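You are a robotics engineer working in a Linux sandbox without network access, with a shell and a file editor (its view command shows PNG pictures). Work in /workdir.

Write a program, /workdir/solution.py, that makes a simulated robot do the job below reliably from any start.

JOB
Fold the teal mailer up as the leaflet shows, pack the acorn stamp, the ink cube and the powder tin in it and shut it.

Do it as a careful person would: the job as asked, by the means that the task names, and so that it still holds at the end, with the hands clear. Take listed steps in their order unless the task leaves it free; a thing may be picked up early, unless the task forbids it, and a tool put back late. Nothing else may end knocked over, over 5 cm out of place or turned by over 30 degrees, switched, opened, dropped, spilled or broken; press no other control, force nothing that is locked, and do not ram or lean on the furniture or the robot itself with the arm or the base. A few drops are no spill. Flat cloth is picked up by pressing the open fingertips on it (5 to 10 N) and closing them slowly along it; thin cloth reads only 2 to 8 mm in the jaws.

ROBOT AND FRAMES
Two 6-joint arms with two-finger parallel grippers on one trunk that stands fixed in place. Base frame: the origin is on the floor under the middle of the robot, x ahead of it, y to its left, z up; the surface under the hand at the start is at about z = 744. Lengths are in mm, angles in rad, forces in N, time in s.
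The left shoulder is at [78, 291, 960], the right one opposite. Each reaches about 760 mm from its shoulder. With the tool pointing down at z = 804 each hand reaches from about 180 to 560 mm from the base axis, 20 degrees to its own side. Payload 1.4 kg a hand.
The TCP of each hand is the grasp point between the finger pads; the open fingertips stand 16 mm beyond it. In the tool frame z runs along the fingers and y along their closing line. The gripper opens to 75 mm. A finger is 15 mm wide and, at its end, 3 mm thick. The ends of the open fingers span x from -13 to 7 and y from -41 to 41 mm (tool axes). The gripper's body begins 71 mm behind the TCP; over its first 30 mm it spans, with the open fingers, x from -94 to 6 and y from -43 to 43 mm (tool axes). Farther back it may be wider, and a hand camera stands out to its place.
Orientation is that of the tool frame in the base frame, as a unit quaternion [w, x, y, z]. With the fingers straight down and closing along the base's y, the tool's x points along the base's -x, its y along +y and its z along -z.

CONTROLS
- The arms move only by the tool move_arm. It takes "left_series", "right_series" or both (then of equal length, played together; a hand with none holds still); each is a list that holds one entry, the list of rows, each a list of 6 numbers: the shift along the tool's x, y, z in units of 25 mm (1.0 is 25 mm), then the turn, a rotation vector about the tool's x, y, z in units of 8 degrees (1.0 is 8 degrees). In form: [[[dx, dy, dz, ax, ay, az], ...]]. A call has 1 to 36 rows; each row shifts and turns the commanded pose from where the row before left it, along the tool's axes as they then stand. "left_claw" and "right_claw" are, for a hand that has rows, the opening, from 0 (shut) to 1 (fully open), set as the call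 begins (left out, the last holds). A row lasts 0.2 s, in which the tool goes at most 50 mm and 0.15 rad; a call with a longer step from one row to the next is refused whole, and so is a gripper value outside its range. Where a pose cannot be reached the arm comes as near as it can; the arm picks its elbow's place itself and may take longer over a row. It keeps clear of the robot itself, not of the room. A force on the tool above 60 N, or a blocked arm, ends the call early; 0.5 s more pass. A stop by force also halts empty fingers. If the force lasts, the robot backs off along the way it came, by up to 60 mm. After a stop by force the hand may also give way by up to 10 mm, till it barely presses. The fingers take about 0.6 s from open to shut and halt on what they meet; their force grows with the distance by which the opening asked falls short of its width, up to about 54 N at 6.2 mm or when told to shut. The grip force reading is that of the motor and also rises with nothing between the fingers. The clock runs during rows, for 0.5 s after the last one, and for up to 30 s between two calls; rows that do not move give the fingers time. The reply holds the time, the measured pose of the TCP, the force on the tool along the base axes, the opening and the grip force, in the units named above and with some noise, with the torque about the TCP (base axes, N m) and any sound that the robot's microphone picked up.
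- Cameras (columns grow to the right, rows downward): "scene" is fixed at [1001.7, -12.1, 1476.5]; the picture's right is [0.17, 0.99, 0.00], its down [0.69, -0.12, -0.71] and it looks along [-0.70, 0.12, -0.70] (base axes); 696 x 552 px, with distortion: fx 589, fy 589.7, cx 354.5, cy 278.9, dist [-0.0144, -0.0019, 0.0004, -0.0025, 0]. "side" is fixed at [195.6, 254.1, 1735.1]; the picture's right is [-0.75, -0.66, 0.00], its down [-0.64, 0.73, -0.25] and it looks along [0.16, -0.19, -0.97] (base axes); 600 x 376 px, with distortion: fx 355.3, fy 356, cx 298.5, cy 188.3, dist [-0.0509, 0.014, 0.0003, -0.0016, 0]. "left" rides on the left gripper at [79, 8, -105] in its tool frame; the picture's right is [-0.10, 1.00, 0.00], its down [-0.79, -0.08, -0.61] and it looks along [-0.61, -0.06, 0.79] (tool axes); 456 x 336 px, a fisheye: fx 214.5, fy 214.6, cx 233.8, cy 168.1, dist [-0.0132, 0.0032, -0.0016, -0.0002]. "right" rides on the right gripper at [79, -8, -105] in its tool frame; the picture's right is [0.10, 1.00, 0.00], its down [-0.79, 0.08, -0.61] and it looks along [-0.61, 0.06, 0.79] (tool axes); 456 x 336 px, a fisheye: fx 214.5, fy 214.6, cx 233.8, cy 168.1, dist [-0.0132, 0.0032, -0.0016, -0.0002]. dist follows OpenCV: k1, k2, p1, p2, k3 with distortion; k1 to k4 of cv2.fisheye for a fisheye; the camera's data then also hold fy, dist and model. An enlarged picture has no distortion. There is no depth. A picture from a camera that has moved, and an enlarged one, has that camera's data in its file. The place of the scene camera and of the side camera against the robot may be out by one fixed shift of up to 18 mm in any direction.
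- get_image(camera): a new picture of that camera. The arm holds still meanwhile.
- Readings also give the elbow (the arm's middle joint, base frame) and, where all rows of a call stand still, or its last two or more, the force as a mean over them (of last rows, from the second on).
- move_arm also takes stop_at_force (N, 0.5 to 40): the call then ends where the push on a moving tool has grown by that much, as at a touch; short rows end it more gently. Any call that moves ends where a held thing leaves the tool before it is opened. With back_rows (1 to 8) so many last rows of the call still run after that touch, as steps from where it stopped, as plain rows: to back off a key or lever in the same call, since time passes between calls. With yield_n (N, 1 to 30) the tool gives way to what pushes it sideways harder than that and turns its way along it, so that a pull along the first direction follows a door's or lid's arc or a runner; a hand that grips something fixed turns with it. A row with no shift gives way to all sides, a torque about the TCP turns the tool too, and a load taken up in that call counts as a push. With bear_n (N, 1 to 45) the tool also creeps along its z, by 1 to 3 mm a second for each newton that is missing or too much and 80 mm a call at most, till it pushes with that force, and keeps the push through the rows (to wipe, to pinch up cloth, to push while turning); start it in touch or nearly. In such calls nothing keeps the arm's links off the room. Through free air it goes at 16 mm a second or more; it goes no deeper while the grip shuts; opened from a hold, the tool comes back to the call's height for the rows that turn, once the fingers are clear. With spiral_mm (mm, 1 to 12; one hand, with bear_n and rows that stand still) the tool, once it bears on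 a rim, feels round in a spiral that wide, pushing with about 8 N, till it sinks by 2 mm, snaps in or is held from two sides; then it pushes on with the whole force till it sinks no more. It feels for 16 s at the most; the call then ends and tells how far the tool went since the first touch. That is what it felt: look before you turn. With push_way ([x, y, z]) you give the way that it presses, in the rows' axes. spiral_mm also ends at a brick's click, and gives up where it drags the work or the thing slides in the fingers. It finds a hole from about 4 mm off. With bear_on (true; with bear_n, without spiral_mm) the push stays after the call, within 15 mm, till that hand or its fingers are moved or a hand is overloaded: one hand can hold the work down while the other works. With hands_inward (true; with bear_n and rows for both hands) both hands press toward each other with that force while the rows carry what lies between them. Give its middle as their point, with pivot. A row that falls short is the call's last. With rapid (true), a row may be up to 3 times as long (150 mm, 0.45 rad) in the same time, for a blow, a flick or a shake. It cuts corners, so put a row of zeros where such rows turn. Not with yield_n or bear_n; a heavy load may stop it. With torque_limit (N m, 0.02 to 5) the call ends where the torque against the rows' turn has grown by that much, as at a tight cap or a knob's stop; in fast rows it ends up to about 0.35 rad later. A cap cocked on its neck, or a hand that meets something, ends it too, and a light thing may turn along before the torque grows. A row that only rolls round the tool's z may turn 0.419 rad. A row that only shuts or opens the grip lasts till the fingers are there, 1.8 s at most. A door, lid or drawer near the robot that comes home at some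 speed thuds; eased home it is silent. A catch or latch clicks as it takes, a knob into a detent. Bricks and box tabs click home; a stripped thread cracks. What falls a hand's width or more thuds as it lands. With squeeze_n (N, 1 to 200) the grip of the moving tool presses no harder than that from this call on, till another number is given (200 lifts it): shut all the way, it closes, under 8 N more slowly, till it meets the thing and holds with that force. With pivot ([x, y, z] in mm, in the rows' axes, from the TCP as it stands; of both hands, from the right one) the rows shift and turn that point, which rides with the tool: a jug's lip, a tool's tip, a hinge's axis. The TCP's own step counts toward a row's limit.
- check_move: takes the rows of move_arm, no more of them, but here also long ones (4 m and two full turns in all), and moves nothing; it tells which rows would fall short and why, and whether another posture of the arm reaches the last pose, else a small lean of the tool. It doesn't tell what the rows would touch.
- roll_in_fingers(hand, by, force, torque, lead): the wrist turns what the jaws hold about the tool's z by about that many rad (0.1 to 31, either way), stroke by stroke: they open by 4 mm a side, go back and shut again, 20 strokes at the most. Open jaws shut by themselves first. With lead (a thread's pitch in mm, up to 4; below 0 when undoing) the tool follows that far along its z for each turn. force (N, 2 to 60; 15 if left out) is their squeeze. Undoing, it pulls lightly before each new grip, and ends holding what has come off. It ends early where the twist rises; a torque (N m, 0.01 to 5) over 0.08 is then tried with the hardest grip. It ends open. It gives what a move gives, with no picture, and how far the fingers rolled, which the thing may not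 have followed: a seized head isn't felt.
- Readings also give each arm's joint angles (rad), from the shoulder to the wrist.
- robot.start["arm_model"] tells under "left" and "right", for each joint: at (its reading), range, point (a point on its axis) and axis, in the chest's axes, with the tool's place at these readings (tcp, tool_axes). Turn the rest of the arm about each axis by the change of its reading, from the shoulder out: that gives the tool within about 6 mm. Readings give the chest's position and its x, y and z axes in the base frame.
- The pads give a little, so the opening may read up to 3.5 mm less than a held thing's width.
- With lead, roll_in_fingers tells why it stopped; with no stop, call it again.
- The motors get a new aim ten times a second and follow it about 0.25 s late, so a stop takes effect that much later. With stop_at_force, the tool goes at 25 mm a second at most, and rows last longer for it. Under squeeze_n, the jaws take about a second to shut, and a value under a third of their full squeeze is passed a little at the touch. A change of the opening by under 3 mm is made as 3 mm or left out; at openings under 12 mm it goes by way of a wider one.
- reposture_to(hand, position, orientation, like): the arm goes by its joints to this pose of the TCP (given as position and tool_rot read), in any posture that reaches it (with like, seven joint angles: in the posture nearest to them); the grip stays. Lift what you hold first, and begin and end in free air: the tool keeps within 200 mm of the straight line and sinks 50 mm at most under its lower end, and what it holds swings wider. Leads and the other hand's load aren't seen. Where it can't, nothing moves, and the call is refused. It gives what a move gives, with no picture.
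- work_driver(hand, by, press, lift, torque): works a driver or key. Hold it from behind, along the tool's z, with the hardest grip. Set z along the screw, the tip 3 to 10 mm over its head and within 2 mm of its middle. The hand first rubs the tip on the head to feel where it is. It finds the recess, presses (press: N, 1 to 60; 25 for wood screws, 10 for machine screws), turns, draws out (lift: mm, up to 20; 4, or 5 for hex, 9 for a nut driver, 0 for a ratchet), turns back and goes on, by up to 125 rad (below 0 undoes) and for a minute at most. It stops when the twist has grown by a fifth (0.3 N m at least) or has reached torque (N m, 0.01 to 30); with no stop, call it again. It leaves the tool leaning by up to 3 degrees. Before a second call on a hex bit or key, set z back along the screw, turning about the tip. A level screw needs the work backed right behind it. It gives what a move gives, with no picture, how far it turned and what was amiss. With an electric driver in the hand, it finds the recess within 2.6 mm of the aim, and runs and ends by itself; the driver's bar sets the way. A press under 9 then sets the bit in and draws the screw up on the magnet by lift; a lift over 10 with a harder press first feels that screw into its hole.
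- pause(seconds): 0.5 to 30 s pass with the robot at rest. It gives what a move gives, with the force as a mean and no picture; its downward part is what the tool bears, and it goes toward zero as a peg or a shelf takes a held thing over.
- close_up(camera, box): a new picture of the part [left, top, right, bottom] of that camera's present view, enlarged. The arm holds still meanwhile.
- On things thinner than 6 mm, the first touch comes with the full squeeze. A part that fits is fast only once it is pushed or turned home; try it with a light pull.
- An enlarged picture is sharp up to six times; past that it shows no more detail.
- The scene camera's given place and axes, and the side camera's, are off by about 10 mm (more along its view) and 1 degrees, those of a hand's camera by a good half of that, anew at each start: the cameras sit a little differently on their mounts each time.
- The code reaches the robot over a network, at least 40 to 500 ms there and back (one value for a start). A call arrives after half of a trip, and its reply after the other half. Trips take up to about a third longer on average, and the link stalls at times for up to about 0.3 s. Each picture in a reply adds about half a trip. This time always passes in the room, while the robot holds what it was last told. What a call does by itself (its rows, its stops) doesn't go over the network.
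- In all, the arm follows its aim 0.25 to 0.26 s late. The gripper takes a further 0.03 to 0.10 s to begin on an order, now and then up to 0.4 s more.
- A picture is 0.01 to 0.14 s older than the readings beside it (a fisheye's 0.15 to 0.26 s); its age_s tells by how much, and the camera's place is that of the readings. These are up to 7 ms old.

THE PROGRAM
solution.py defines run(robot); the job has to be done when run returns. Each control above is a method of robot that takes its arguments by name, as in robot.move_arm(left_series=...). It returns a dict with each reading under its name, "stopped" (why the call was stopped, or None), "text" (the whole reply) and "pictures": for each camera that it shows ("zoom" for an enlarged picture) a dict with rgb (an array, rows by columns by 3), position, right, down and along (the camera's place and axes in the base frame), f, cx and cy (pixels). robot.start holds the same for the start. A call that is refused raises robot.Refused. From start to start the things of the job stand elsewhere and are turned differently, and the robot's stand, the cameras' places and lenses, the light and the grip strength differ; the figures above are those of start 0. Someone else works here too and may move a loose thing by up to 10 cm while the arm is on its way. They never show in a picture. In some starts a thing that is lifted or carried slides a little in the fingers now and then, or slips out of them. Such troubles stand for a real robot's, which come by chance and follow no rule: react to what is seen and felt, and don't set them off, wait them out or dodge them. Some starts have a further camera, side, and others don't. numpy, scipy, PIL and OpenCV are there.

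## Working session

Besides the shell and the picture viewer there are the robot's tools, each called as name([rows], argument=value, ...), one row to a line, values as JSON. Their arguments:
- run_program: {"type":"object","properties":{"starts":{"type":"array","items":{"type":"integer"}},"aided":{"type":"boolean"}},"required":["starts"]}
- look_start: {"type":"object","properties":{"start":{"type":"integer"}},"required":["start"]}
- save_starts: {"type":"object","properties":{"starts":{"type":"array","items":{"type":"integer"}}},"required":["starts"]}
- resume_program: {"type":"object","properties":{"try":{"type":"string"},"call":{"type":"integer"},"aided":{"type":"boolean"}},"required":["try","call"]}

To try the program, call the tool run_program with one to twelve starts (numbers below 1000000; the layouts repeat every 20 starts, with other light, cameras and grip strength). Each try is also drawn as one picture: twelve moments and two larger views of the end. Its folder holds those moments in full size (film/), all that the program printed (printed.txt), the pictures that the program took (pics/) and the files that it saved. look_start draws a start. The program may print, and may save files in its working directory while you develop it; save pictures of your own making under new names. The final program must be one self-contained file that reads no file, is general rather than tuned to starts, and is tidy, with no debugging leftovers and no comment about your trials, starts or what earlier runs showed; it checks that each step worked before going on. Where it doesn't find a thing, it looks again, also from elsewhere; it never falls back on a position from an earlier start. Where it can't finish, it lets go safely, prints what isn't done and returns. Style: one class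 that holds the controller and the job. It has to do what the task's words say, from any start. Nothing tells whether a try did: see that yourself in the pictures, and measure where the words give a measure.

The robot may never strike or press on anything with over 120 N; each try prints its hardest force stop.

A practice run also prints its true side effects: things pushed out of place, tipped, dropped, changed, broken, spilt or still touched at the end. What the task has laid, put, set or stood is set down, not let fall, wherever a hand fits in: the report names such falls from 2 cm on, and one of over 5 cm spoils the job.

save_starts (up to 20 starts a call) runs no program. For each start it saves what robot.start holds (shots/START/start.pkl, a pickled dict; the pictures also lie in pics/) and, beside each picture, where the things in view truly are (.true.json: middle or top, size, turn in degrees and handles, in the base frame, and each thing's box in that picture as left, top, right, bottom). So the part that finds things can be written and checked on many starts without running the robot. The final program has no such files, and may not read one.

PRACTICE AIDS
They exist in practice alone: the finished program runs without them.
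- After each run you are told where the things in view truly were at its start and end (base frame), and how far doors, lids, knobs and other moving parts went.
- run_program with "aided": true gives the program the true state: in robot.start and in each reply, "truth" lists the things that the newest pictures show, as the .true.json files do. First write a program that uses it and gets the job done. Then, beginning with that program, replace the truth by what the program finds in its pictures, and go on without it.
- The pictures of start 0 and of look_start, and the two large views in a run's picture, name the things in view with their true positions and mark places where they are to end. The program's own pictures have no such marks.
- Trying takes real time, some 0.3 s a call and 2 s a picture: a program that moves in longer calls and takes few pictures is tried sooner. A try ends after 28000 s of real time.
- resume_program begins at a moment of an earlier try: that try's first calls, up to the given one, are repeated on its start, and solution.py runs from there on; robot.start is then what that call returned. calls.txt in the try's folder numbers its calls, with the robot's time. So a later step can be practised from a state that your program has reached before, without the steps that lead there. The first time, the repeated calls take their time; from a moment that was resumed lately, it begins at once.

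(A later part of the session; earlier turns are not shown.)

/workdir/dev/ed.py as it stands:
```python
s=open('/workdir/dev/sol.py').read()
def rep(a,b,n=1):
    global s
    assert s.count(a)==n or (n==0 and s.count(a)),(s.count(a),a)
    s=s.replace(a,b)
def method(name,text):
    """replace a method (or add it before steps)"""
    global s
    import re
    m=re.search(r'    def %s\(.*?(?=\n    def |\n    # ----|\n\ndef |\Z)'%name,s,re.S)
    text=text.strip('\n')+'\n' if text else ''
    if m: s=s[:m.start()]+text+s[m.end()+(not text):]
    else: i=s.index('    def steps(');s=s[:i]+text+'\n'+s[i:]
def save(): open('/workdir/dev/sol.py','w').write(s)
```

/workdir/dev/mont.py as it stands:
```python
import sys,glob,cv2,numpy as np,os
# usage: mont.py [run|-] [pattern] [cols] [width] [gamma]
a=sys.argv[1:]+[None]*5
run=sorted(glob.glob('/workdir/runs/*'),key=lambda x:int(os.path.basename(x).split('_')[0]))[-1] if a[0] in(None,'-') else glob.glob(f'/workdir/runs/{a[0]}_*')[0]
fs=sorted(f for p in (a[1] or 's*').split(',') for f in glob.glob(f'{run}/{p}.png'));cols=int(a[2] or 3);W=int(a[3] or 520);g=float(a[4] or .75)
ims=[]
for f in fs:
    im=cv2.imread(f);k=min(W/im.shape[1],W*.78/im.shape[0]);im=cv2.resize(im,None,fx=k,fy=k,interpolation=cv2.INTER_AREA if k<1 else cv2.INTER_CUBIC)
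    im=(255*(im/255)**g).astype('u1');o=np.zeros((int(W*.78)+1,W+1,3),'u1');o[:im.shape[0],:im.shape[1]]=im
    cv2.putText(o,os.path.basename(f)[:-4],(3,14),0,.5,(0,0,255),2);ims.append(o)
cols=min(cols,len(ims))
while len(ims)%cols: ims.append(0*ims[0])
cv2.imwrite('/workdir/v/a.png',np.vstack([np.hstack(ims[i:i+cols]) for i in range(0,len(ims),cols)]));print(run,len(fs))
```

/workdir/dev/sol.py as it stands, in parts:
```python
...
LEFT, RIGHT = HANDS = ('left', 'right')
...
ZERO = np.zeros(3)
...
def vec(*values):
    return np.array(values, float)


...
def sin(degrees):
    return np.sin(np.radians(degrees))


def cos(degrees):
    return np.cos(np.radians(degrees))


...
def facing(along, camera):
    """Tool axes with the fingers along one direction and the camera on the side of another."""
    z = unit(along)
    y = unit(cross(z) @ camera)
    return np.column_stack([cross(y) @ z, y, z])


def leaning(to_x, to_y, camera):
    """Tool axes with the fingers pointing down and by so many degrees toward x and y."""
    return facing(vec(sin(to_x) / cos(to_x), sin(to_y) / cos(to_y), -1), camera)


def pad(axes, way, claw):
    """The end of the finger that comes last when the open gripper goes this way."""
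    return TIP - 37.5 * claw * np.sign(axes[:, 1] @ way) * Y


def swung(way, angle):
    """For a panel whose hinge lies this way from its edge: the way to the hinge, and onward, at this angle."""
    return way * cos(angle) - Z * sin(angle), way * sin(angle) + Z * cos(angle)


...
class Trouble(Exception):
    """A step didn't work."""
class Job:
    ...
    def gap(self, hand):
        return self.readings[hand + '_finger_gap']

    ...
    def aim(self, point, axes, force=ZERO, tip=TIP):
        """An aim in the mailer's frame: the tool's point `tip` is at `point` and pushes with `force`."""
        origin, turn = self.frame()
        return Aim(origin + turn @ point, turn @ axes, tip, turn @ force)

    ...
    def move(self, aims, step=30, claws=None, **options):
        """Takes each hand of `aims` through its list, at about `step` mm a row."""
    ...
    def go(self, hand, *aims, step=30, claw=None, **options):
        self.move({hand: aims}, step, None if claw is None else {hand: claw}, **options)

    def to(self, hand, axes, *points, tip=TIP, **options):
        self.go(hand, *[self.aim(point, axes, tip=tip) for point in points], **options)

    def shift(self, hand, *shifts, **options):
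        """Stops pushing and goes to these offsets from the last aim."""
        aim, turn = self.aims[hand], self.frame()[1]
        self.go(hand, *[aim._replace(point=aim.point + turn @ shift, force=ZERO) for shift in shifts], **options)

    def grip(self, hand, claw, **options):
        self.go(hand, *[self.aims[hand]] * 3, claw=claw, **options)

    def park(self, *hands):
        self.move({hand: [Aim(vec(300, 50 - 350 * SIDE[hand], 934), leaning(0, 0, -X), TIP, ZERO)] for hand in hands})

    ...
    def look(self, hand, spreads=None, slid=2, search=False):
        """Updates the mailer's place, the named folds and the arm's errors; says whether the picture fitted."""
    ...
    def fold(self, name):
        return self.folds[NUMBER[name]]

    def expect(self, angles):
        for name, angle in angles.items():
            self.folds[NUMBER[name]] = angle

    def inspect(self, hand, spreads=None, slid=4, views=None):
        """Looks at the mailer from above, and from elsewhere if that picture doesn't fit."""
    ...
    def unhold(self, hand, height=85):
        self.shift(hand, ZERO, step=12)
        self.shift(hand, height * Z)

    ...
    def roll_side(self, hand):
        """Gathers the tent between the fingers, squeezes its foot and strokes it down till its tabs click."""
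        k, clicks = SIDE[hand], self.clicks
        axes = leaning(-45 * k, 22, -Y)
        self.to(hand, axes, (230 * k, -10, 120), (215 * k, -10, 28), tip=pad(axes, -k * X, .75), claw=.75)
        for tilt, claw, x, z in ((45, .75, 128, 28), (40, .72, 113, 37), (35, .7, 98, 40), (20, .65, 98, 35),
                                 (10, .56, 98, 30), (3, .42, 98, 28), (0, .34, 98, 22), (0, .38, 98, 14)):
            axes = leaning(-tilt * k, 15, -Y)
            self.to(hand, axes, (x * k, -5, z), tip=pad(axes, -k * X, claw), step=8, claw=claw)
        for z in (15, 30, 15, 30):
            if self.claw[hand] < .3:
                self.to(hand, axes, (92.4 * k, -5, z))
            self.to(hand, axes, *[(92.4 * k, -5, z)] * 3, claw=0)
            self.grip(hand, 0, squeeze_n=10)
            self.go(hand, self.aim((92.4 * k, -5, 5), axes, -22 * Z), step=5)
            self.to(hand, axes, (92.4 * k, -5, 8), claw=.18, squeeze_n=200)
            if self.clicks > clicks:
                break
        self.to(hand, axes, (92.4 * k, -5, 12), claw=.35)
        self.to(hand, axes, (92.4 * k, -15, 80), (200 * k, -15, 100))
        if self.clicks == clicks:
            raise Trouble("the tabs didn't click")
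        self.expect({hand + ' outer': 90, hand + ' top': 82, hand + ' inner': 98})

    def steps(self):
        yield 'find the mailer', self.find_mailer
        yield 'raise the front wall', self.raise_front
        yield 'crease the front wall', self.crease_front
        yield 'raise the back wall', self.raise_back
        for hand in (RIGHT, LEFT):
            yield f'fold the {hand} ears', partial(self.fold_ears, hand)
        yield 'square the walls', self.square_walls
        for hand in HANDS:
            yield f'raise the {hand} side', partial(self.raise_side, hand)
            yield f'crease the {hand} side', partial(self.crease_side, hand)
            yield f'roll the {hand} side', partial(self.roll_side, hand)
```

resume_program(try="055_start34", call=185, aided=true)

```text
start 34: the program ran to its end; ended at 464 s after 63 calls; force stops 0; side effects: so mailer is still touched; picture: runs/056_start34/film.png
truly, at the start (base frame, mm): teal mailer middle [374.0, 121.0, 737.0], turned -84.0 degrees; acorn stamp middle [485.0, -214.0, 753.0], turned 34.0 degrees; teal mailer inside top [378.0, 121.0, 738.0], turned -84.0 degrees; ink cube middle [522.0, -275.0, 751.0], turned 20.0 degrees; powder tin middle [549.0, -341.0, 752.0], turned 38.0 degrees; teal mailer right front ear middle [305.0, -3.0, 737.0], turned to -0.0 degrees (shut 90.0, open 0.0); teal mailer front wall middle [292.0, 112.0, 737.0], turned to 0.0 degrees (shut 90.0, open 0.0); teal mailer right outer wall middle [387.0, -3.0, 737.0], turned to -0.0 degrees (shut 90.0, open 0.0); teal mailer right wall top middle [390.0, -36.0, 737.0], turned to 0.0 degrees (shut 90.0, open 0.0); teal mailer right inner wall middle [394.0, -67.0, 737.0], turned to 0.0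 degrees (shut 90.0, open 0.0); teal mailer left front ear middle [280.0, 228.0, 737.0], turned to -0.0 degrees (shut 90.0, open 0.0); teal mailer right back ear middle [467.0, 14.0, 737.0], turned to 0.0 degrees (shut 90.0, open 0.0); teal mailer back wall middle [457.0, 130.0, 737.0], turned to -0.0 degrees (shut 90.0, open 0.0); teal mailer left outer wall middle [361.0, 245.0, 737.0], turned to -0.0 degrees (shut 90.0, open 0.0); teal mailer left wall top middle [357.0, 277.0, 737.0], turned to 0.0 degrees (shut 90.0, open 0.0); teal mailer left back ear middle [443.0, 245.0, 737.0], turned to 0.0 degrees (shut 90.0, open 0.0)
truly, at the end (base frame, mm): teal mailer middle [365.0, 131.0, 737.0], turned -84.0 degrees; acorn stamp middle [485.0, -214.0, 753.0], turned 34.0 degrees; teal mailer inside top [369.0, 131.0, 738.0], turned -84.0 degrees; ink cube middle [522.0, -275.0, 751.0], turned 20.0 degrees; powder tin middle [549.0, -341.0, 752.0], turned 38.0 degrees; teal mailer left inner wall middle [355.0, 219.0, 767.0], turned to 92.3 degrees (shut 90.0, open 0.0); teal mailer left front ear middle [325.0, 219.0, 764.0], turned to 89.5 degrees (shut 90.0, open 0.0); teal mailer left outer wall middle [354.0, 226.0, 766.0], turned to 89.5 degrees (shut 90.0, open 0.0); teal mailer front wall middle [311.0, 125.0, 766.0], turned to 90.7 degrees (shut 90.0, open 0.0); teal mailer left back ear middle [385.0, 226.0, 765.0], turned to 89.5 degrees (shut 90.0, open 0.0); teal mailer left wall top middle [354.0, 223.0, 795.0], turned to 87.6 degrees (shut 90.0, open 0.0); teal mailer back wall middle [419.0, 137.0, 766.0], turned to 89.3 degrees (shut 90.0, open 0.0); teal mailer right wall top middle [375.0, 39.0, 795.0], turned to 88.9 degrees (shut 90.0, open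 0.0); teal mailer lid middle [446.0, 140.0, 840.0], turned to -30.7 degrees (shut 90.0, open 0.0); teal mailer right front ear middle [345.0, 35.0, 764.0], turned to 89.5 degrees (shut 90.0, open 0.0); teal mailer right outer wall middle [375.0, 35.0, 766.0], turned to 89.6 degrees (shut 90.0, open 0.0)
truly, parts that move: teal mailer right front ear turns from 90 (shut) to 0 (open) degrees: -0 at the start, -57 to 169.9 on the way, 89.5 at the end; teal mailer front wall turns from 90 (shut) to 0 (open) degrees: 0 at the start, 0 to 159.1 on the way, 90.7 at the end; teal mailer right outer wall turns from 90 (shut) to 0 (open) degrees: -0 at the start, -0.1 to 90 on the way, 89.6 at the end; teal mailer right wall top turns from 90 (shut) to 0 (open) degrees: 0 at the start, 0 to 148.4 on the way, 88.9 at the end; teal mailer right inner wall turns from 90 (shut) to 0 (open) degrees: 0 at the start, 0 to 109.4 on the way, 91.5 at the end; teal mailer left front ear turns from 90 (shut) to 0 (open) degrees: -0 at the start, -57 to 171.9 on the way, 89.5 at the end; teal mailer right back ear turns from 90 (shut) to 0 (open) degrees: 0 at the start, -53.6 to 164.1 on the way, 89.5 at the end; teal mailer back wall turns from 90 (shut) to 0 (open) degrees: -0 at the start, -0 to 92.5 on the way, 89.3 at the end
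   rfe=90 fw=91 row=90 rwt=89 riw=92 lfe=90 rbe=90 bw=89 low=90 lwt=88 lbe=90 liw=92 l=-31 X=365 Y=131 Z=737 yaw=-84
OK to 12 call 248 clock 464.1
```

```bash
cd /workdir && dev/o 056 9 | grep -v "^ 6[0-9][0-9]#"
```

```text
== 9 roll the left side, from call 185
 862#187 L -128 -5 29 F -2 1 0 g56 | low=64 lwt=79 lbe=85
 862#188 L -114 -4 36 F -1 3 -1 g54 | low=66
 862#189 L -101 -5 40 F -1 1 0 g54 | low=82 lwt=71 lbe=88
 862#190 L -99 -5 35 F 1 1 0 g48 | low=85 lwt=87 liw=21
 862#191 L -97 -4 32 F -1 -1 2 g42 | low=88 lwt=92 liw=32
 862#192 L -96 -4 30 F 0 0 2 g31 | low=90 lwt=99 lbe=91 liw=45
 862#193 L -95 -4 24 F 0 -1 6 g26 | liw=56
 866#195 L -91 -3 16 F -2 -4 4 g8 | lwt=70 liw=110
   heard: click, click
 868#197 L -91 -5 3 F 0 1 19 g9 | bw=88 lwt=88 liw=93
   rfe=87 fw=91 lfe=90 rbe=84 bw=88 low=90 lwt=88 lbe=90 liw=93 l=-30 X=367 Y=128 Z=737 yaw=-82
== 10 raise the right side, from call 201
 812 look31 L 0.36 BAD d 0 0 0 0 tip 0 0 0
 636 look32 R 0.73  d 0 0 0 1 tip 0 -3 0
 821#217 R 177 -7 35 F 2 0 -1 g45 | row=6 rwt=39 riw=13
 828#218 R 171 -11 41 F 0 2 0 g2 | row=10 rwt=42 X=365 yaw=-84
 831#219 R 136 -15 43 F 9 -3 2 g2 | rwt=94 riw=8 Y=130
 832#220 R 91 -13 92 F 9 -4 -6 g2 | rfe=89 row=82 rwt=27 riw=1
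 833#221 R 135 -12 79 F -4 6 -2 g2 | row=47 rwt=38 riw=3
 834#222 R 135 -11 78 F -1 0 0 g37 | row=38
   rfe=88 fw=91 row=38 rwt=38 riw=3 lfe=90 rbe=84 bw=88 low=90 lwt=88 lbe=90 liw=92 l=-30 X=365 Y=130 Z=737 yaw=-84
== 11 crease the right side, from call 224
 845#226 R 129 -13 13 F 4 2 4 g0 | rfe=92 row=0 rwt=148 riw=8 rbe=92
 846#227 R 160 -9 75 F -2 2 0 g0 | rfe=88 row=25 rwt=76 riw=4
 850#229 R 97 -11 46 F 2 -2 1 g0 | rfe=90 row=89 rbe=89
 851#230 R 136 -10 24 F -1 0 1 g0 | rfe=88 row=43 rbe=85
   rfe=88 fw=91 row=43 rwt=76 riw=4 lfe=90 rbe=85 bw=89 low=90 lwt=88 lbe=90 liw=92 l=-30 X=365 Y=131 Z=737 yaw=-84
== 12 roll the right side, from call 232
 862#234 R 130 -7 30 F 1 -2 1 g57 | row=62 rwt=87 rbe=87
 862#235 R 114 -7 37 F 1 3 -2 g54 | row=65 rwt=91
 862#236 R 102 -7 40 F 3 -4 0 g54 | row=78 rwt=86
 862#237 R 100 -7 37 F 4 -4 3 g49 | row=83 rwt=93 riw=13 rbe=89
 862#238 R 97 -7 33 F 4 -4 3 g42 | row=86 rwt=89 riw=34
 862#239 R 97 -6 31 F 0 -1 2 g32 | rfe=90 row=89 rwt=98 riw=42
 862#240 R 96 -6 26 F 4 -3 5 g25 | riw=56
 866#242 R 91 -5 17 F 2 -2 2 g9 | rwt=71 riw=109
   heard: click, click
 868#244 R 93 -7 -1 F 0 -1 20 g9 | rwt=89 riw=92
   rfe=90 fw=91 row=90 rwt=89 riw=92 lfe=90 rbe=90 bw=89 low=90 lwt=88 lbe=90 liw=92 l=-31 X=365 Y=131 Z=737 yaw=-84
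OK to 12 call 248 clock 464.1
```

```bash
cd /workdir/dev
python - <<'E'
from ed import *
rep('''    def steps(self):''','''    # ---- The lid

    def take_wall(self):
        """Pinches the right side wall with the right hand."""
        axes = leaning(0, 28, -Y)
        self.to(RIGHT, axes, (92.4, -45, 100), claw=.5)
        self.look(RIGHT)
        self.to(RIGHT, axes, (92.4, -12, 28), claw=.3)
        self.grip(RIGHT, 0)
        if not 6 < self.gap(RIGHT) < 13:
            raise Trouble("the side wall isn't between the fingers")

    def on_lid(self, opening, x, up, inward):
        """A point `up` from the lid's hinge and `inward` of its face, with the lid open by so many degrees."""
        down, outward = swung(Y, opening)
        return vec(x, 54, 58) - up * down - inward * outward

    def lid_pinch(self, *force):
        return self.aim(self.on_lid(90, -68, 66, 0), leaning(20, 0, X), vec(*force))

    def lid_clamp(self, opening, claw=0, x=54, inward=0, force=ZERO):
        axes = facing(swung(Y, opening)[0] * cos(75) - X * sin(75), X)
        return self.aim(self.on_lid(opening, x, 55, inward - 37.5 * claw), axes, force)

    def raise_lid(self):
        """Hooks the lid by its left wing, brings it upright and pinches it."""
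        self.inspect(RIGHT, {'lid': 10})
        self.take_wall()
        self.go(RIGHT, self.aims[RIGHT]._replace(force=-25 * Z), step=8)
        self.inspect(LEFT, {'lid': 5})
        axes, start = leaning(20, 0, X), 180 - self.fold('back') - self.fold('lid')

        def hook(opening, x, behind=0, push=0):
            return self.aim(self.on_lid(opening, x, 90, 0) + vec(0, behind, -20), axes,
                            -push * swung(Y, opening)[1], pad(axes, -Y, .8))

        self.to(LEFT, axes, (-200, 20, 130), claw=.8)
        self.go(LEFT, hook(start, -165, 28), hook(start, -102, 28))
        self.go(LEFT, *[hook(opening, -102, 0, 2) for opening in np.linspace(start - 5, 90, 4)], step=10)
        self.go(LEFT, hook(90, -68, 0, 2), step=10)
        self.go(LEFT, *[self.lid_pinch(0, -2, 0)] * 4, claw=0)
        if not 1 < self.gap(LEFT) < 5:
            raise Trouble("the lid isn't between the fingers")
        self.go(LEFT, self.lid_pinch(0, -2, -22), step=8)
        self.expect({'lid': 0})
        self.shift(RIGHT, ZERO, step=12)
        self.grip(RIGHT, .3)
        self.shift(RIGHT, vec(0, -40, 62), vec(100, -33, 72))

    def fold_right_wing(self):
        """Sweeps the wing round and clamps it flat on the lid; that hand then holds the lid."""
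        def sweep(angle, claw, ahead=8, radius=36, push=7):
            return self.lid_clamp(90, claw, 84.4 + radius * cos(angle) - ahead * sin(angle),
                                  radius * sin(angle) + ahead * cos(angle), -push * vec(sin(angle), cos(angle), 0))

        self.go(RIGHT, sweep(0, 0, -20, 100, 0), claw=0)
        self.look(RIGHT)
        self.go(RIGHT, sweep(0, 0, -20, 36, 0))
        for angle, claw in ((0, 0), (30, 0), (60, .4), (90, .8), (120, .8), (145, .6)):
            self.move({RIGHT: [sweep(angle, claw)], LEFT: [self.lid_pinch(2 * sin(angle), 2 * cos(angle) - 2, -22)]},
                      10, {RIGHT: claw})
        for claw in (.3, 0, 0):
            self.go(RIGHT, self.lid_clamp(90, claw, inward=30 * claw), claw=claw)
        if not 4 < self.gap(RIGHT) < 14:
            raise Trouble("the wing isn't clamped on the lid")
        self.move({RIGHT: [self.lid_clamp(90, force=vec(0, -4, -18))], LEFT: [self.lid_pinch(0, 0, 0)]}, 10)
        self.expect({'right wing': 175})
        self.grip(LEFT, .5)
        self.shift(LEFT, vec(-107, 0, 16))

    def fold_left_wing(self):
        """Pushes the wing in, and lowers the lid till the side wall keeps it there."""
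        def push(opening, angle, ahead=5, radius=36):
            down, outward = swung(Y, opening)
            along, onward = -X * cos(angle) - outward * sin(angle), X * sin(angle) - outward * cos(angle)
            return self.aim(self.on_lid(opening, -84.4, 58, 0) + radius * along + ahead * onward,
                            facing(down + X, -X), 6 * onward * (ahead > 0))

        self.go(LEFT, push(90, 0, -25, 100), claw=0)
        self.look(LEFT)
        self.go(LEFT, push(90, 0, -25))
        self.go(LEFT, *[push(90, angle) for angle in np.linspace(15, 95, 7)], step=10)
        for opening, press in ((75, 14), (62, 10), (50, 8)):
            force = -2 * swung(Y, opening)[1] - press * Z
            self.move({LEFT: [push(opening, 95)], RIGHT: [self.lid_clamp(opening, force=force)]}, 10)
        self.expect({'lid': 38, 'left wing': 85})
        self.shift(LEFT, vec(-54, 15, 15))
        self.to(LEFT, leaning(20, 0, -X), (-140, -5, 130), (-140, -5, 200))

    def tuck_in(self):
        """Bends the tuck flap down with one finger, and lowers the lid by that corner till the flap is inside."""
        def bend(angle, lean=0, behind=3, push=5):
            axes, (back, outward) = leaning(20, lean, -X), swung(Y, 52 - angle)
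            return self.aim(self.on_lid(52, -25, 105, 0) - 40 * back + behind * outward, axes, -push * outward,
                            pad(axes, Y, 1))

        def corner(opening, lean):
            return self.aim(self.on_lid(opening, -25, 105, 0) + 32 * vec(0, sin(lean), -cos(lean)),
                            leaning(20, lean, -X), -4 * Z)

        self.look(LEFT, {'lid': 5})
        self.go(LEFT, bend(0, -10, 25, 0), claw=1)
        for angle in (20, 45, 70, 95):
            force = 4 * cos(angle) * swung(Y, 50)[1] - 6 * Z
            self.move({LEFT: [bend(angle)], RIGHT: [self.lid_clamp(50, force=force)]}, 10)
        for claw in (.8, .7):
            self.go(LEFT, corner(52, 6), claw=claw, step=8)
        self.go(RIGHT, self.lid_clamp(52))
        self.grip(RIGHT, .3)
        self.go(RIGHT, self.lid_clamp(52, x=135), step=12)
        self.go(RIGHT, self.lid_clamp(70, x=195))
        self.go(LEFT, corner(50, 6), claw=.55)
        for opening, lean in ((42, 15), (34, 23), (26, 30), (20, 32)):
            self.go(LEFT, corner(opening, lean), step=8)

    def press_lid(self):
        axes = leaning(-50, 8, X)
        self.to(RIGHT, axes, (150, -20, 115), (60, -20, 110), claw=0)
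        self.to(RIGHT, axes, (60, -20, 90), step=10)
        self.grip(LEFT, .75)
        self.shift(LEFT, vec(-20, -28, 45), vec(-130, -20, 70))
        self.go(RIGHT, self.aim((60, -25, 66), axes), self.aim((60, -25, 64), axes, -12 * Z), step=6)
        self.unhold(RIGHT, 40)
        self.to(RIGHT, leaning(-20, 8, X), (0, -40, 95))
        self.go(RIGHT, self.aim((0, -42, 64), leaning(-20, 8, X)), self.aim((0, -42, 61), leaning(-20, 8, X), -15 * Z), step=6)
        self.unhold(RIGHT)

    def steps(self):''')
rep('''partial(self.roll_side, hand)
''','''partial(self.roll_side, hand)
        yield 'free', partial(self.unhold, LEFT)
        yield 'raise the lid', self.raise_lid
        yield 'fold the right wing', self.fold_right_wing
        yield 'fold the left wing', self.fold_left_wing
        yield 'tuck the flap in', self.tuck_in
        yield 'press the lid shut', self.press_lid
''')
rep("hand + ' top': 82, hand + ' inner': 98})","hand + ' top': 88, hand + ' inner': 92, 'front': 90, 'back': 89,\n                     hand + ' front ear': 90, hand + ' back ear': 90})")
save()
E
./s -f 4 > /tmp/o; sed -n '/== 13/,$p' /tmp/o | sed 's/ e [-0-9 ]* F/ F/'
```

```text
== 13 free, from call 199
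   fw=86 bw=84 l=-42 lfe=90 lbe=90 low=90 lwt=82 liw=98 rfe=90 rbe=90 row=90 rwt=82 riw=98 X=377 Y=120 Z=737 yaw=-83
== 14 raise the lid, from call 202
 886 R 93 -13 28 F 1 -2 1 g22 |  {!ARM6-4}
 887 R 93 -13 28 F 0 -1 1 g11 |  {Rpad-/row:17 Rfin-/row:17 Rpad+/riw:17 Rfin+/riw:17 !ARM6-4}
 907 R 93 -13 28 F 0 -1 25 g11 |  {!ARM6-4}
 917 L -102 56 130 F -2 5 1 g60 | bw=92 l=-4 llw=2 {Lpad-/llw:2}
 918 L -73 54 126 F -3 1 1 g60 | l=-2 {Lfin-/llw:2 Lpad-/l:2 Lfin-/l:1}
 919 L -69 52 123 F 0 1 1 g5 | llw=0 {Lpad-/l:8 Lfin-/l:7 Lfin-/tf:1 Lpad+/l:9 Lfin+/l:9 Lpad+/llw:7 Lfin+/llw:7 Lfin+/tf:1}
   fw=86 bw=92 l=-2 lfe=90 lbe=90 low=90 lwt=82 liw=98 rfe=90 rbe=90 row=90 rwt=82 riw=98 X=376 Y=120 Z=737 yaw=-83
== 15 fold the right wing, from call 218
 938 R 120 34 112 F 2 5 -1 g0 L -70 50 121 e -2 -4 -3 F 1 0 20 g4 | rlw=9 X=369 Y=123 yaw=-87 {Rpad+/rlw:1 Rpad-/rlw:4 Lfin-/tf:0 Lfin+/tf:1}
 938 R 110 16 112 F 5 5 -1 g0 L -70 50 121 e -2 -4 -3 F 0 0 20 g4 | rlw=42
 938 R 94 22 112 F 6 0 -1 g30 L -70 50 121 e -2 -4 -3 F -1 1 20 g4 | rlw=74 {Rpad+/rlw:5}
 938 R 75 44 113 F 6 -2 0 g60 L -71 51 121 e -3 -3 -3 F -2 2 20 g5 | rlw=107 X=373 yaw=-84
 938 R 60 61 114 F 6 -3 0 g60 L -72 53 120 e -4 -1 -4 F -1 3 20 g5 | rlw=139 X=377 Y=120 yaw=-82
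 938 R 52 71 115 F 5 -5 1 g45 L -72 54 120 e -4 0 -4 F 0 4 20 g4 | rlw=161 X=380 yaw=-80 {Lfin-/tf:0}
 941 R 54 51 113 F 1 0 0 g23 | rlw=150
 941 R 54 52 113 F 1 1 -1 g5 | rlw=179 X=375 yaw=-83 {Rpad-/l:10 Rfin-/l:11 Rpad+/rlw:14 Rpad+/l:7 Rfin+/l:7 Rfin+/rlw:6 Rpad-/rlw:4 Rfin-/rlw:4}
   fw=86 bw=92 l=-3 lfe=90 lbe=90 low=90 lwt=82 liw=98 rlw=180 rfe=90 rbe=90 row=90 rwt=82 riw=98 X=374 Y=121 Z=737 yaw=-83
== 16 fold the left wing, from call 233
 960 L -77 20 116 F -8 2 0 g0 | llw=117 X=369 Y=119 yaw=-81 {Lfin-/llw:1 Lpad-/llw:6 Lpad+/llw:7}
 963 L -76 9 107 F -8 3 0 g0 R 56 36 109 e 2 -3 -3 F 5 1 14 g5 | l=13 llw=119 X=371 {Lfin+/tf:1}
 963 L -74 -2 96 F -7 3 -1 g0 R 57 25 104 e 3 -3 -2 F 7 0 12 g5 | l=26 llw=122
 963 L -73 -9 84 F -8 1 3 g0 R 57 17 98 e 3 -2 -2 F 8 -1 12 g5 | l=39
 965 L -130 5 94 F 4 1 -4 g0 | llw=87 yaw=-83 {Lpad+/llw:1 liw/llw:3}
 966 L -140 -4 199 F -1 0 -1 g0 | Y=121
   fw=86 bw=91 l=38 llw=87 lfe=90 lbe=90 low=90 lwt=82 liw=98 rlw=179 rfe=90 rbe=90 row=90 rwt=82 riw=98 X=371 Y=121 Z=737 yaw=-82
== 17 tuck the flap in, from call 242
 983 L -27 -46 164 F 0 6 5 g75 R 56 21 98 e 2 3 -2 F 0 -2 0 g5 | l=40 tf=13 X=375 {Lpad-/tf:5}
 983 L -27 -53 149 F 0 2 6 g75 R 56 21 97 e 2 3 -3 F 0 -1 0 g5 | tf=36
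 983 L -26 -52 132 F -1 -2 6 g75 R 57 22 97 e 3 4 -3 F -1 1 1 g5 | tf=60
 983 L -26 -43 116 F 0 -4 5 g75 R 57 24 97 e 3 6 -3 F -2 2 3 g5 | tf=84 X=378 yaw=-84
 985 L -26 -10 109 F -1 2 7 g60 | tf=93 X=381
 985 L -26 -9 109 F -1 0 6 g53 | tf=98 {Lpad+/l:5}
 986 R 58 27 98 F -1 0 -5 g4 | tf=100
 987 R 58 20 92 F 1 0 -3 g23 | tf=98 rlw=147
 988 R 134 21 101 F -2 0 -2 g22 | l=42 tf=96 rlw=89 X=383 Y=119
 990 L -25 -6 108 F 0 2 5 g42 | tf=109 X=381
 992 L -25 -14 97 F 1 5 2 g42 | l=51
 992 L -25 -19 87 F 1 4 2 g42 | l=59
 992 L -25 -23 77 F -1 3 5 g42 | l=66
 992 L -25 -23 70 F -2 2 6 g42 | l=70 tf=107
   fw=86 bw=92 l=71 tf=106 llw=87 lfe=90 lbe=90 low=90 lwt=82 liw=98 rlw=89 rfe=90 rbe=90 row=90 rwt=82 riw=98 X=381 Y=119 Z=737 yaw=-83
== 18 press the lid shut, from call 259
 998 L -25 -25 69 F -1 -1 8 g56 | fw=81 l=73 tf=96 Z=739 tilt=3 {Lpad-/fw:7 fw/tf:1}
 999 L -155 -47 137 F 5 2 -1 g56 | X=375 Y=122 Z=737 tilt=0
 1000 R 63 -25 61 F 0 0 11 g0 | l=91 tf=89 Y=119 {Rpad-/l:7 Rpad+/l:4 floor/tf:3}
 1003 R 5 -46 57 F 0 0 13 g0 |  {Rpad+/l:5 Rpad-/l:8 floor/tf:5}
   fw=81 bw=91 l=90 tf=89 llw=87 lfe=90 lbe=90 low=90 lwt=82 liw=98 rlw=89 rfe=90 rbe=90 row=90 rwt=82 riw=98 X=375 Y=119 Z=737 yaw=-83
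OK to 18 call 271 clock 462.5
real 42
```

```bash
cd /workdir/dev && python - <<'E'
from ed import *
rep("partial(self.unhold, LEFT)","lambda: (self.unhold(LEFT), self.park(LEFT))")
rep('''        self.grip(LEFT, .75)
        self.shift(LEFT, vec(-20, -28, 45), vec(-130, -20, 70))''','''        self.grip(LEFT, .62)
        self.shift(LEFT, vec(0, -5, 14), step=8)
        self.shift(LEFT, vec(-20, -24, 48), vec(-130, -20, 70))''')
save()
E
./s -f 13 | grep -A9 -E '== 18|!' | sed 's/ e [-0-9 ]* F/ F/'
```

```text
== 18 press the lid shut, from call 260
 997 R 60 -20 90 F 1 0 1 g0 | tf=104
 998 L -25 -26 68 F 0 0 5 g46 | fw=81 l=73 tf=97 {Lpad-/fw:7 fw/tf:2}
 999 L -25 -32 81 F 1 2 -2 g46 | X=378 Y=121
 1001 R 63 -25 61 F 0 0 11 g0 | l=91 tf=89 Y=117 {Rpad-/l:7 Rpad+/l:4 floor/tf:3}
 1004 R 5 -46 57 F 0 0 13 g0 |  {Rpad+/l:5 Rpad-/l:7 floor/tf:5}
   fw=81 bw=91 l=90 tf=89 llw=87 lfe=90 lbe=90 low=90 lwt=82 liw=98 rlw=89 rfe=90 rbe=90 row=90 rwt=82 riw=98 X=378 Y=117 Z=737 yaw=-83
OK to 18 call 273 clock 465.3
real 20
```

resume_program(try="056_start34", call=248, aided=true)

```text
start 34: the program ran to its end; ended at 521 s after 36 calls; force stops 0; side effects: so mailer lid is still touched; so mailer left dust is still touched; so mailer right dust is still touched; picture: runs/057_start34/film.png
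truly, at the start (base frame, mm): teal mailer middle [374.0, 121.0, 737.0], turned -84.0 degrees; acorn stamp middle [485.0, -214.0, 753.0], turned 34.0 degrees; teal mailer inside top [378.0, 121.0, 738.0], turned -84.0 degrees; ink cube middle [522.0, -275.0, 751.0], turned 20.0 degrees; powder tin middle [549.0, -341.0, 752.0], turned 38.0 degrees; teal mailer right front ear middle [305.0, -3.0, 737.0], turned to -0.0 degrees (shut 90.0, open 0.0); teal mailer front wall middle [292.0, 112.0, 737.0], turned to 0.0 degrees (shut 90.0, open 0.0); teal mailer right outer wall middle [387.0, -3.0, 737.0], turned to -0.0 degrees (shut 90.0, open 0.0); teal mailer right wall top middle [390.0, -36.0, 737.0], turned to 0.0 degrees (shut 90.0, open 0.0); teal mailer right inner wall middle [394.0, -67.0, 737.0], turned to 0.0 degrees (shut 90.0, open 0.0); teal mailer left front ear middle [280.0, 228.0, 737.0], turned to -0.0 degrees (shut 90.0, open 0.0); teal mailer right back ear middle [467.0, 14.0, 737.0], turned to 0.0 degrees (shut 90.0, open 0.0); teal mailer back wall middle [457.0, 130.0, 737.0], turned to -0.0 degrees (shut 90.0, open 0.0); teal mailer left outer wall middle [361.0, 245.0, 737.0], turned to -0.0 degrees (shut 90.0, open 0.0); teal mailer left wall top middle [357.0, 277.0, 737.0], turned to 0.0 degrees (shut 90.0, open 0.0); teal mailer left back ear middle [443.0, 245.0, 737.0], turned to 0.0 degrees (shut 90.0, open 0.0)
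truly, at the end (base frame, mm): teal mailer middle [362.0, 130.0, 737.0], turned -86.0 degrees; acorn stamp middle [485.0, -214.0, 753.0], turned 34.0 degrees; teal mailer inside top [366.0, 130.0, 738.0], turned -86.0 degrees; ink cube middle [522.0, -275.0, 751.0], turned 20.0 degrees; powder tin middle [549.0, -341.0, 752.0], turned 38.0 degrees; teal mailer left lid wing middle [407.0, 239.0, 848.0], turned to -0.6 degrees (shut 90.0, open 0.0); teal mailer right lid wing middle [416.0, 29.0, 848.0], turned to 15.1 degrees (shut 90.0, open 0.0); teal mailer lid middle [414.0, 134.0, 847.0], turned to -0.9 degrees (shut 90.0, open 0.0); teal mailer tuck flap middle [413.0, 134.0, 925.0], turned to -0.0 degrees (shut 90.0, open 0.0); teal mailer right wall top middle [369.0, 38.0, 795.0], turned to 89.1 degrees (shut 90.0, open 0.0); teal mailer left wall top middle [355.0, 223.0, 795.0], turned to 87.5 degrees (shut 90.0, open 0.0); teal mailer right back ear middle [398.0, 40.0, 764.0], turned to 89.5 degrees (shut 90.0, open 0.0); teal mailer right inner wall middle [368.0, 41.0, 766.0], turned to 91.2 degrees (shut 90.0, open 0.0); teal mailer left back ear middle [385.0, 225.0, 764.0], turned to 89.5 degrees (shut 90.0, open 0.0); teal mailer right outer wall middle [369.0, 34.0, 766.0], turned to 89.6 degrees (shut 90.0, open 0.0); teal mailer back wall middle [415.0, 134.0, 766.0], turned to 91.3 degrees (shut 90.0, open 0.0)
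truly, parts that move: teal mailer right front ear turns from 90 (shut) to 0 (open) degrees: -0 at the start, -0 to 92.1 on the way, 89.5 at the end; teal mailer front wall turns from 90 (shut) to 0 (open) degrees: 0 at the start, 0 to 92 on the way, 90.6 at the end; teal mailer right outer wall turns from 90 (shut) to 0 (open) degrees: -0 at the start, -0 to 90 on the way, 89.6 at the end; teal mailer right wall top turns from 90 (shut) to 0 (open) degrees: 0 at the start, 0 to 148.4 on the way, 89.1 at the end; teal mailer right inner wall turns from 90 (shut) to 0 (open) degrees: 0 at the start, 0 to 109.4 on the way, 91.2 at the end; teal mailer left front ear turns from 90 (shut) to 0 (open) degrees: -0 at the start, -0 to 90 on the way, 89.5 at the end; teal mailer right back ear turns from 90 (shut) to 0 (open) degrees: 0 at the start, 0 to 92 on the way, 89.5 at the end; teal mailer back wall turns from 90 (shut) to 0 (open) degrees: -0 at the start, -0 to 91.3 on the way, 91.3 at the end
 941#283 R 52 52 118 e -2 -2 5 F -5 4 1 g33 | 
FAILED 15 fold the right wing the wing isn't clamped on the lid
```

```bash
cd /workdir && dev/o 057 13
```

```text
== 13 free, from call 248
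 112#249 L -26 0 6 F 0 -1 2 g0 | Y=129
   rfe=90 fw=91 row=90 rwt=89 riw=92 lfe=90 rbe=90 bw=89 low=90 lwt=88 lbe=90 liw=92 l=-31 X=366 Y=129 Z=737 yaw=-84
== 14 raise the lid, from call 252
 905 look33 R 0.67/0.66/0.68  d 0 1 0 -1 tip 1 3 0 l=-16(-31)
 885 look34 R 0.40 BAD d 0 0 0 0 tip 0 0 0
 908 look35 L 0.69/0.71/0.70  d -1 -2 0 0 tip -2 1 0 l=-17(-31)
 917#264 L -100 50 128 F 0 4 -1 g60 | l=0 llw=2
 919#266 L -68 51 125 F 1 -1 2 g2 | l=-2 llw=-1
 926#270 R 191 -45 100 F -2 2 -1 g23 | bw=91
   rfe=90 fw=91 row=90 rwt=89 riw=91 lfe=90 rbe=90 bw=91 low=90 lwt=88 lbe=90 liw=92 l=-2 X=366 Y=129 Z=737 yaw=-84
== 15 fold the right wing, from call 271
 935 look36 R 0.69  d 1 0 0 0 tip 0 -2 0
 938#275 R 120 29 113 F -1 5 -2 g0 L -71 47 120 e -3 -7 -4 F 0 -1 24 g2 | rlw=21 X=361 Y=131 yaw=-87
 938#276 R 109 11 114 F 1 6 -2 g0 L -70 47 120 e -2 -7 -4 F -2 -1 24 g2 | rlw=50
 938#277 R 92 15 116 F 2 -4 0 g30 L -69 47 120 e -1 -7 -4 F 0 1 24 g2 | rlw=80
 938#278 R 72 43 120 F 1 -2 1 g60 L -69 46 120 e -1 -8 -4 F 1 1 24 g2 | rlw=38
 938#279 R 58 64 121 F 2 -4 2 g60 L -70 46 119 e -2 -8 -5 F 1 2 26 g2 | rlw=25 X=365 yaw=-84
 938#280 R 52 75 120 F 4 -7 2 g45 L -70 47 119 e -2 -7 -5 F 1 3 25 g2 | rlw=11 Y=129
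 941#281 R 52 53 118 F -4 4 1 g33 | rlw=15 X=362 yaw=-86
FAILED 15 fold the right wing the wing isn't clamped on the lid
```

```bash
cd /workdir/dev && python - <<'E'
from ed import *
rep("((0, 0), (30, 0), (60, .4), (90, .8), (120, .8), (145, .6))","((0, 0), (25, 0), (45, .2), (60, .4), (75, .55), (90, .7), (120, .75), (145, .6))")
rep("ahead=8, radius=36, push=7","ahead=8, radius=33, push=6")
save()
E
./s -f 15 -t 15 | sed 's/ e [-0-9 ]* F/ F/' | tail -4; cd ..; python dev/mont.py 057 's03[3-6]*' 2 600 .8; cp v/a.png v/b.png;  python dev/mont.py 055 's02[0-4]*,s029*' 3 520 .8
```

```text
 941 R 56 53 112 F 3 1 -1 g4 | rlw=180 X=375 yaw=-83 {Rpad+/rlw:18 Rpad-/l:9 Rfin-/l:8 Rpad-/rlw:6 Rfin-/rlw:6 Rpad+/l:8 Rfin+/l:8 Rfin+/rlw:9}
   fw=86 bw=92 l=-2 lfe=90 lbe=90 low=90 lwt=82 liw=98 rlw=179 rfe=90 rbe=90 row=90 rwt=82 riw=98 X=374 Y=122 Z=737 yaw=-83
OK to 15 call 236 clock 413.4
real 5
/workdir/runs/057_start34 4
/workdir/runs/055_start34 6
```

resume_program(try="057_start34", call=271, aided=true)

```text
start 34: the program crashed; ended at 504 s after 0 calls; force stops 0; side effects: so mailer lid is still touched; so mailer left dust is still touched; picture: runs/058_start34/film.png
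truly, at the start (base frame, mm): teal mailer middle [374.0, 121.0, 737.0], turned -84.0 degrees; acorn stamp middle [485.0, -214.0, 753.0], turned 34.0 degrees; teal mailer inside top [378.0, 121.0, 738.0], turned -84.0 degrees; ink cube middle [522.0, -275.0, 751.0], turned 20.0 degrees; powder tin middle [549.0, -341.0, 752.0], turned 38.0 degrees; teal mailer right front ear middle [305.0, -3.0, 737.0], turned to -0.0 degrees (shut 90.0, open 0.0); teal mailer front wall middle [292.0, 112.0, 737.0], turned to 0.0 degrees (shut 90.0, open 0.0); teal mailer right outer wall middle [387.0, -3.0, 737.0], turned to -0.0 degrees (shut 90.0, open 0.0); teal mailer right wall top middle [390.0, -36.0, 737.0], turned to 0.0 degrees (shut 90.0, open 0.0); teal mailer right inner wall middle [394.0, -67.0, 737.0], turned to 0.0 degrees (shut 90.0, open 0.0); teal mailer left front ear middle [280.0, 228.0, 737.0], turned to -0.0 degrees (shut 90.0, open 0.0); teal mailer right back ear middle [467.0, 14.0, 737.0], turned to 0.0 degrees (shut 90.0, open 0.0); teal mailer back wall middle [457.0, 130.0, 737.0], turned to -0.0 degrees (shut 90.0, open 0.0); teal mailer left outer wall middle [361.0, 245.0, 737.0], turned to -0.0 degrees (shut 90.0, open 0.0); teal mailer left wall top middle [357.0, 277.0, 737.0], turned to 0.0 degrees (shut 90.0, open 0.0); teal mailer left back ear middle [443.0, 245.0, 737.0], turned to 0.0 degrees (shut 90.0, open 0.0)
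truly, at the end (base frame, mm): teal mailer middle [366.0, 129.0, 737.0], turned -84.0 degrees; acorn stamp middle [485.0, -214.0, 753.0], turned 34.0 degrees; teal mailer inside top [370.0, 130.0, 738.0], turned -84.0 degrees; ink cube middle [522.0, -275.0, 751.0], turned 20.0 degrees; powder tin middle [549.0, -341.0, 752.0], turned 38.0 degrees; teal mailer left lid wing middle [408.0, 240.0, 848.0], turned to -1.2 degrees (shut 90.0, open 0.0); teal mailer lid middle [419.0, 135.0, 847.0], turned to -1.7 degrees (shut 90.0, open 0.0); teal mailer tuck flap middle [419.0, 135.0, 925.0], turned to -0.0 degrees (shut 90.0, open 0.0); teal mailer left wall top middle [356.0, 221.0, 795.0], turned to 87.6 degrees (shut 90.0, open 0.0); teal mailer left inner wall middle [356.0, 218.0, 767.0], turned to 92.2 degrees (shut 90.0, open 0.0); teal mailer left outer wall middle [355.0, 225.0, 766.0], turned to 89.6 degrees (shut 90.0, open 0.0); teal mailer right wall top middle [376.0, 37.0, 795.0], turned to 89.1 degrees (shut 90.0, open 0.0); teal mailer back wall middle [419.0, 135.0, 766.0], turned to 91.3 degrees (shut 90.0, open 0.0); teal mailer right lid wing middle [430.0, 30.0, 848.0], turned to -0.6 degrees (shut 90.0, open 0.0); teal mailer right outer wall middle [376.0, 34.0, 766.0], turned to 89.6 degrees (shut 90.0, open 0.0); teal mailer right inner wall middle [376.0, 40.0, 766.0], turned to 91.3 degrees (shut 90.0, open 0.0)
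truly, parts that move: teal mailer right front ear turns from 90 (shut) to 0 (open) degrees: -0 at the start, -0 to -0 on the way, -0 at the end; teal mailer front wall turns from 90 (shut) to 0 (open) degrees: 0 at the start, 0 to 90.7 on the way, 90.6 at the end; teal mailer right outer wall turns from 90 (shut) to 0 (open) degrees: -0 at the start, -0 to 90 on the way, 89.6 at the end; teal mailer right wall top turns from 90 (shut) to 0 (open) degrees: 0 at the start, 0 to 89.1 on the way, 89.1 at the end; teal mailer right inner wall turns from 90 (shut) to 0 (open) degrees: 0 at the start, 0 to 91.6 on the way, 91.3 at the end; teal mailer left front ear turns from 90 (shut) to 0 (open) degrees: -0 at the start, -0 to -0 on the way, -0 at the end; teal mailer right back ear turns from 90 (shut) to 0 (open) degrees: 0 at the start, 0 to 0 on the way, 0 at the end; teal mailer back wall turns from 90 (shut) to 0 (open) degrees: -0 at the start, -0 to 91.3 on the way, 91.3 at the end
no checkpoint
```

```bash
cd /workdir && dev/o 058 15
```

```text
sed: can't read /workdir/runs/058*/out.txt: No such file or directory
```

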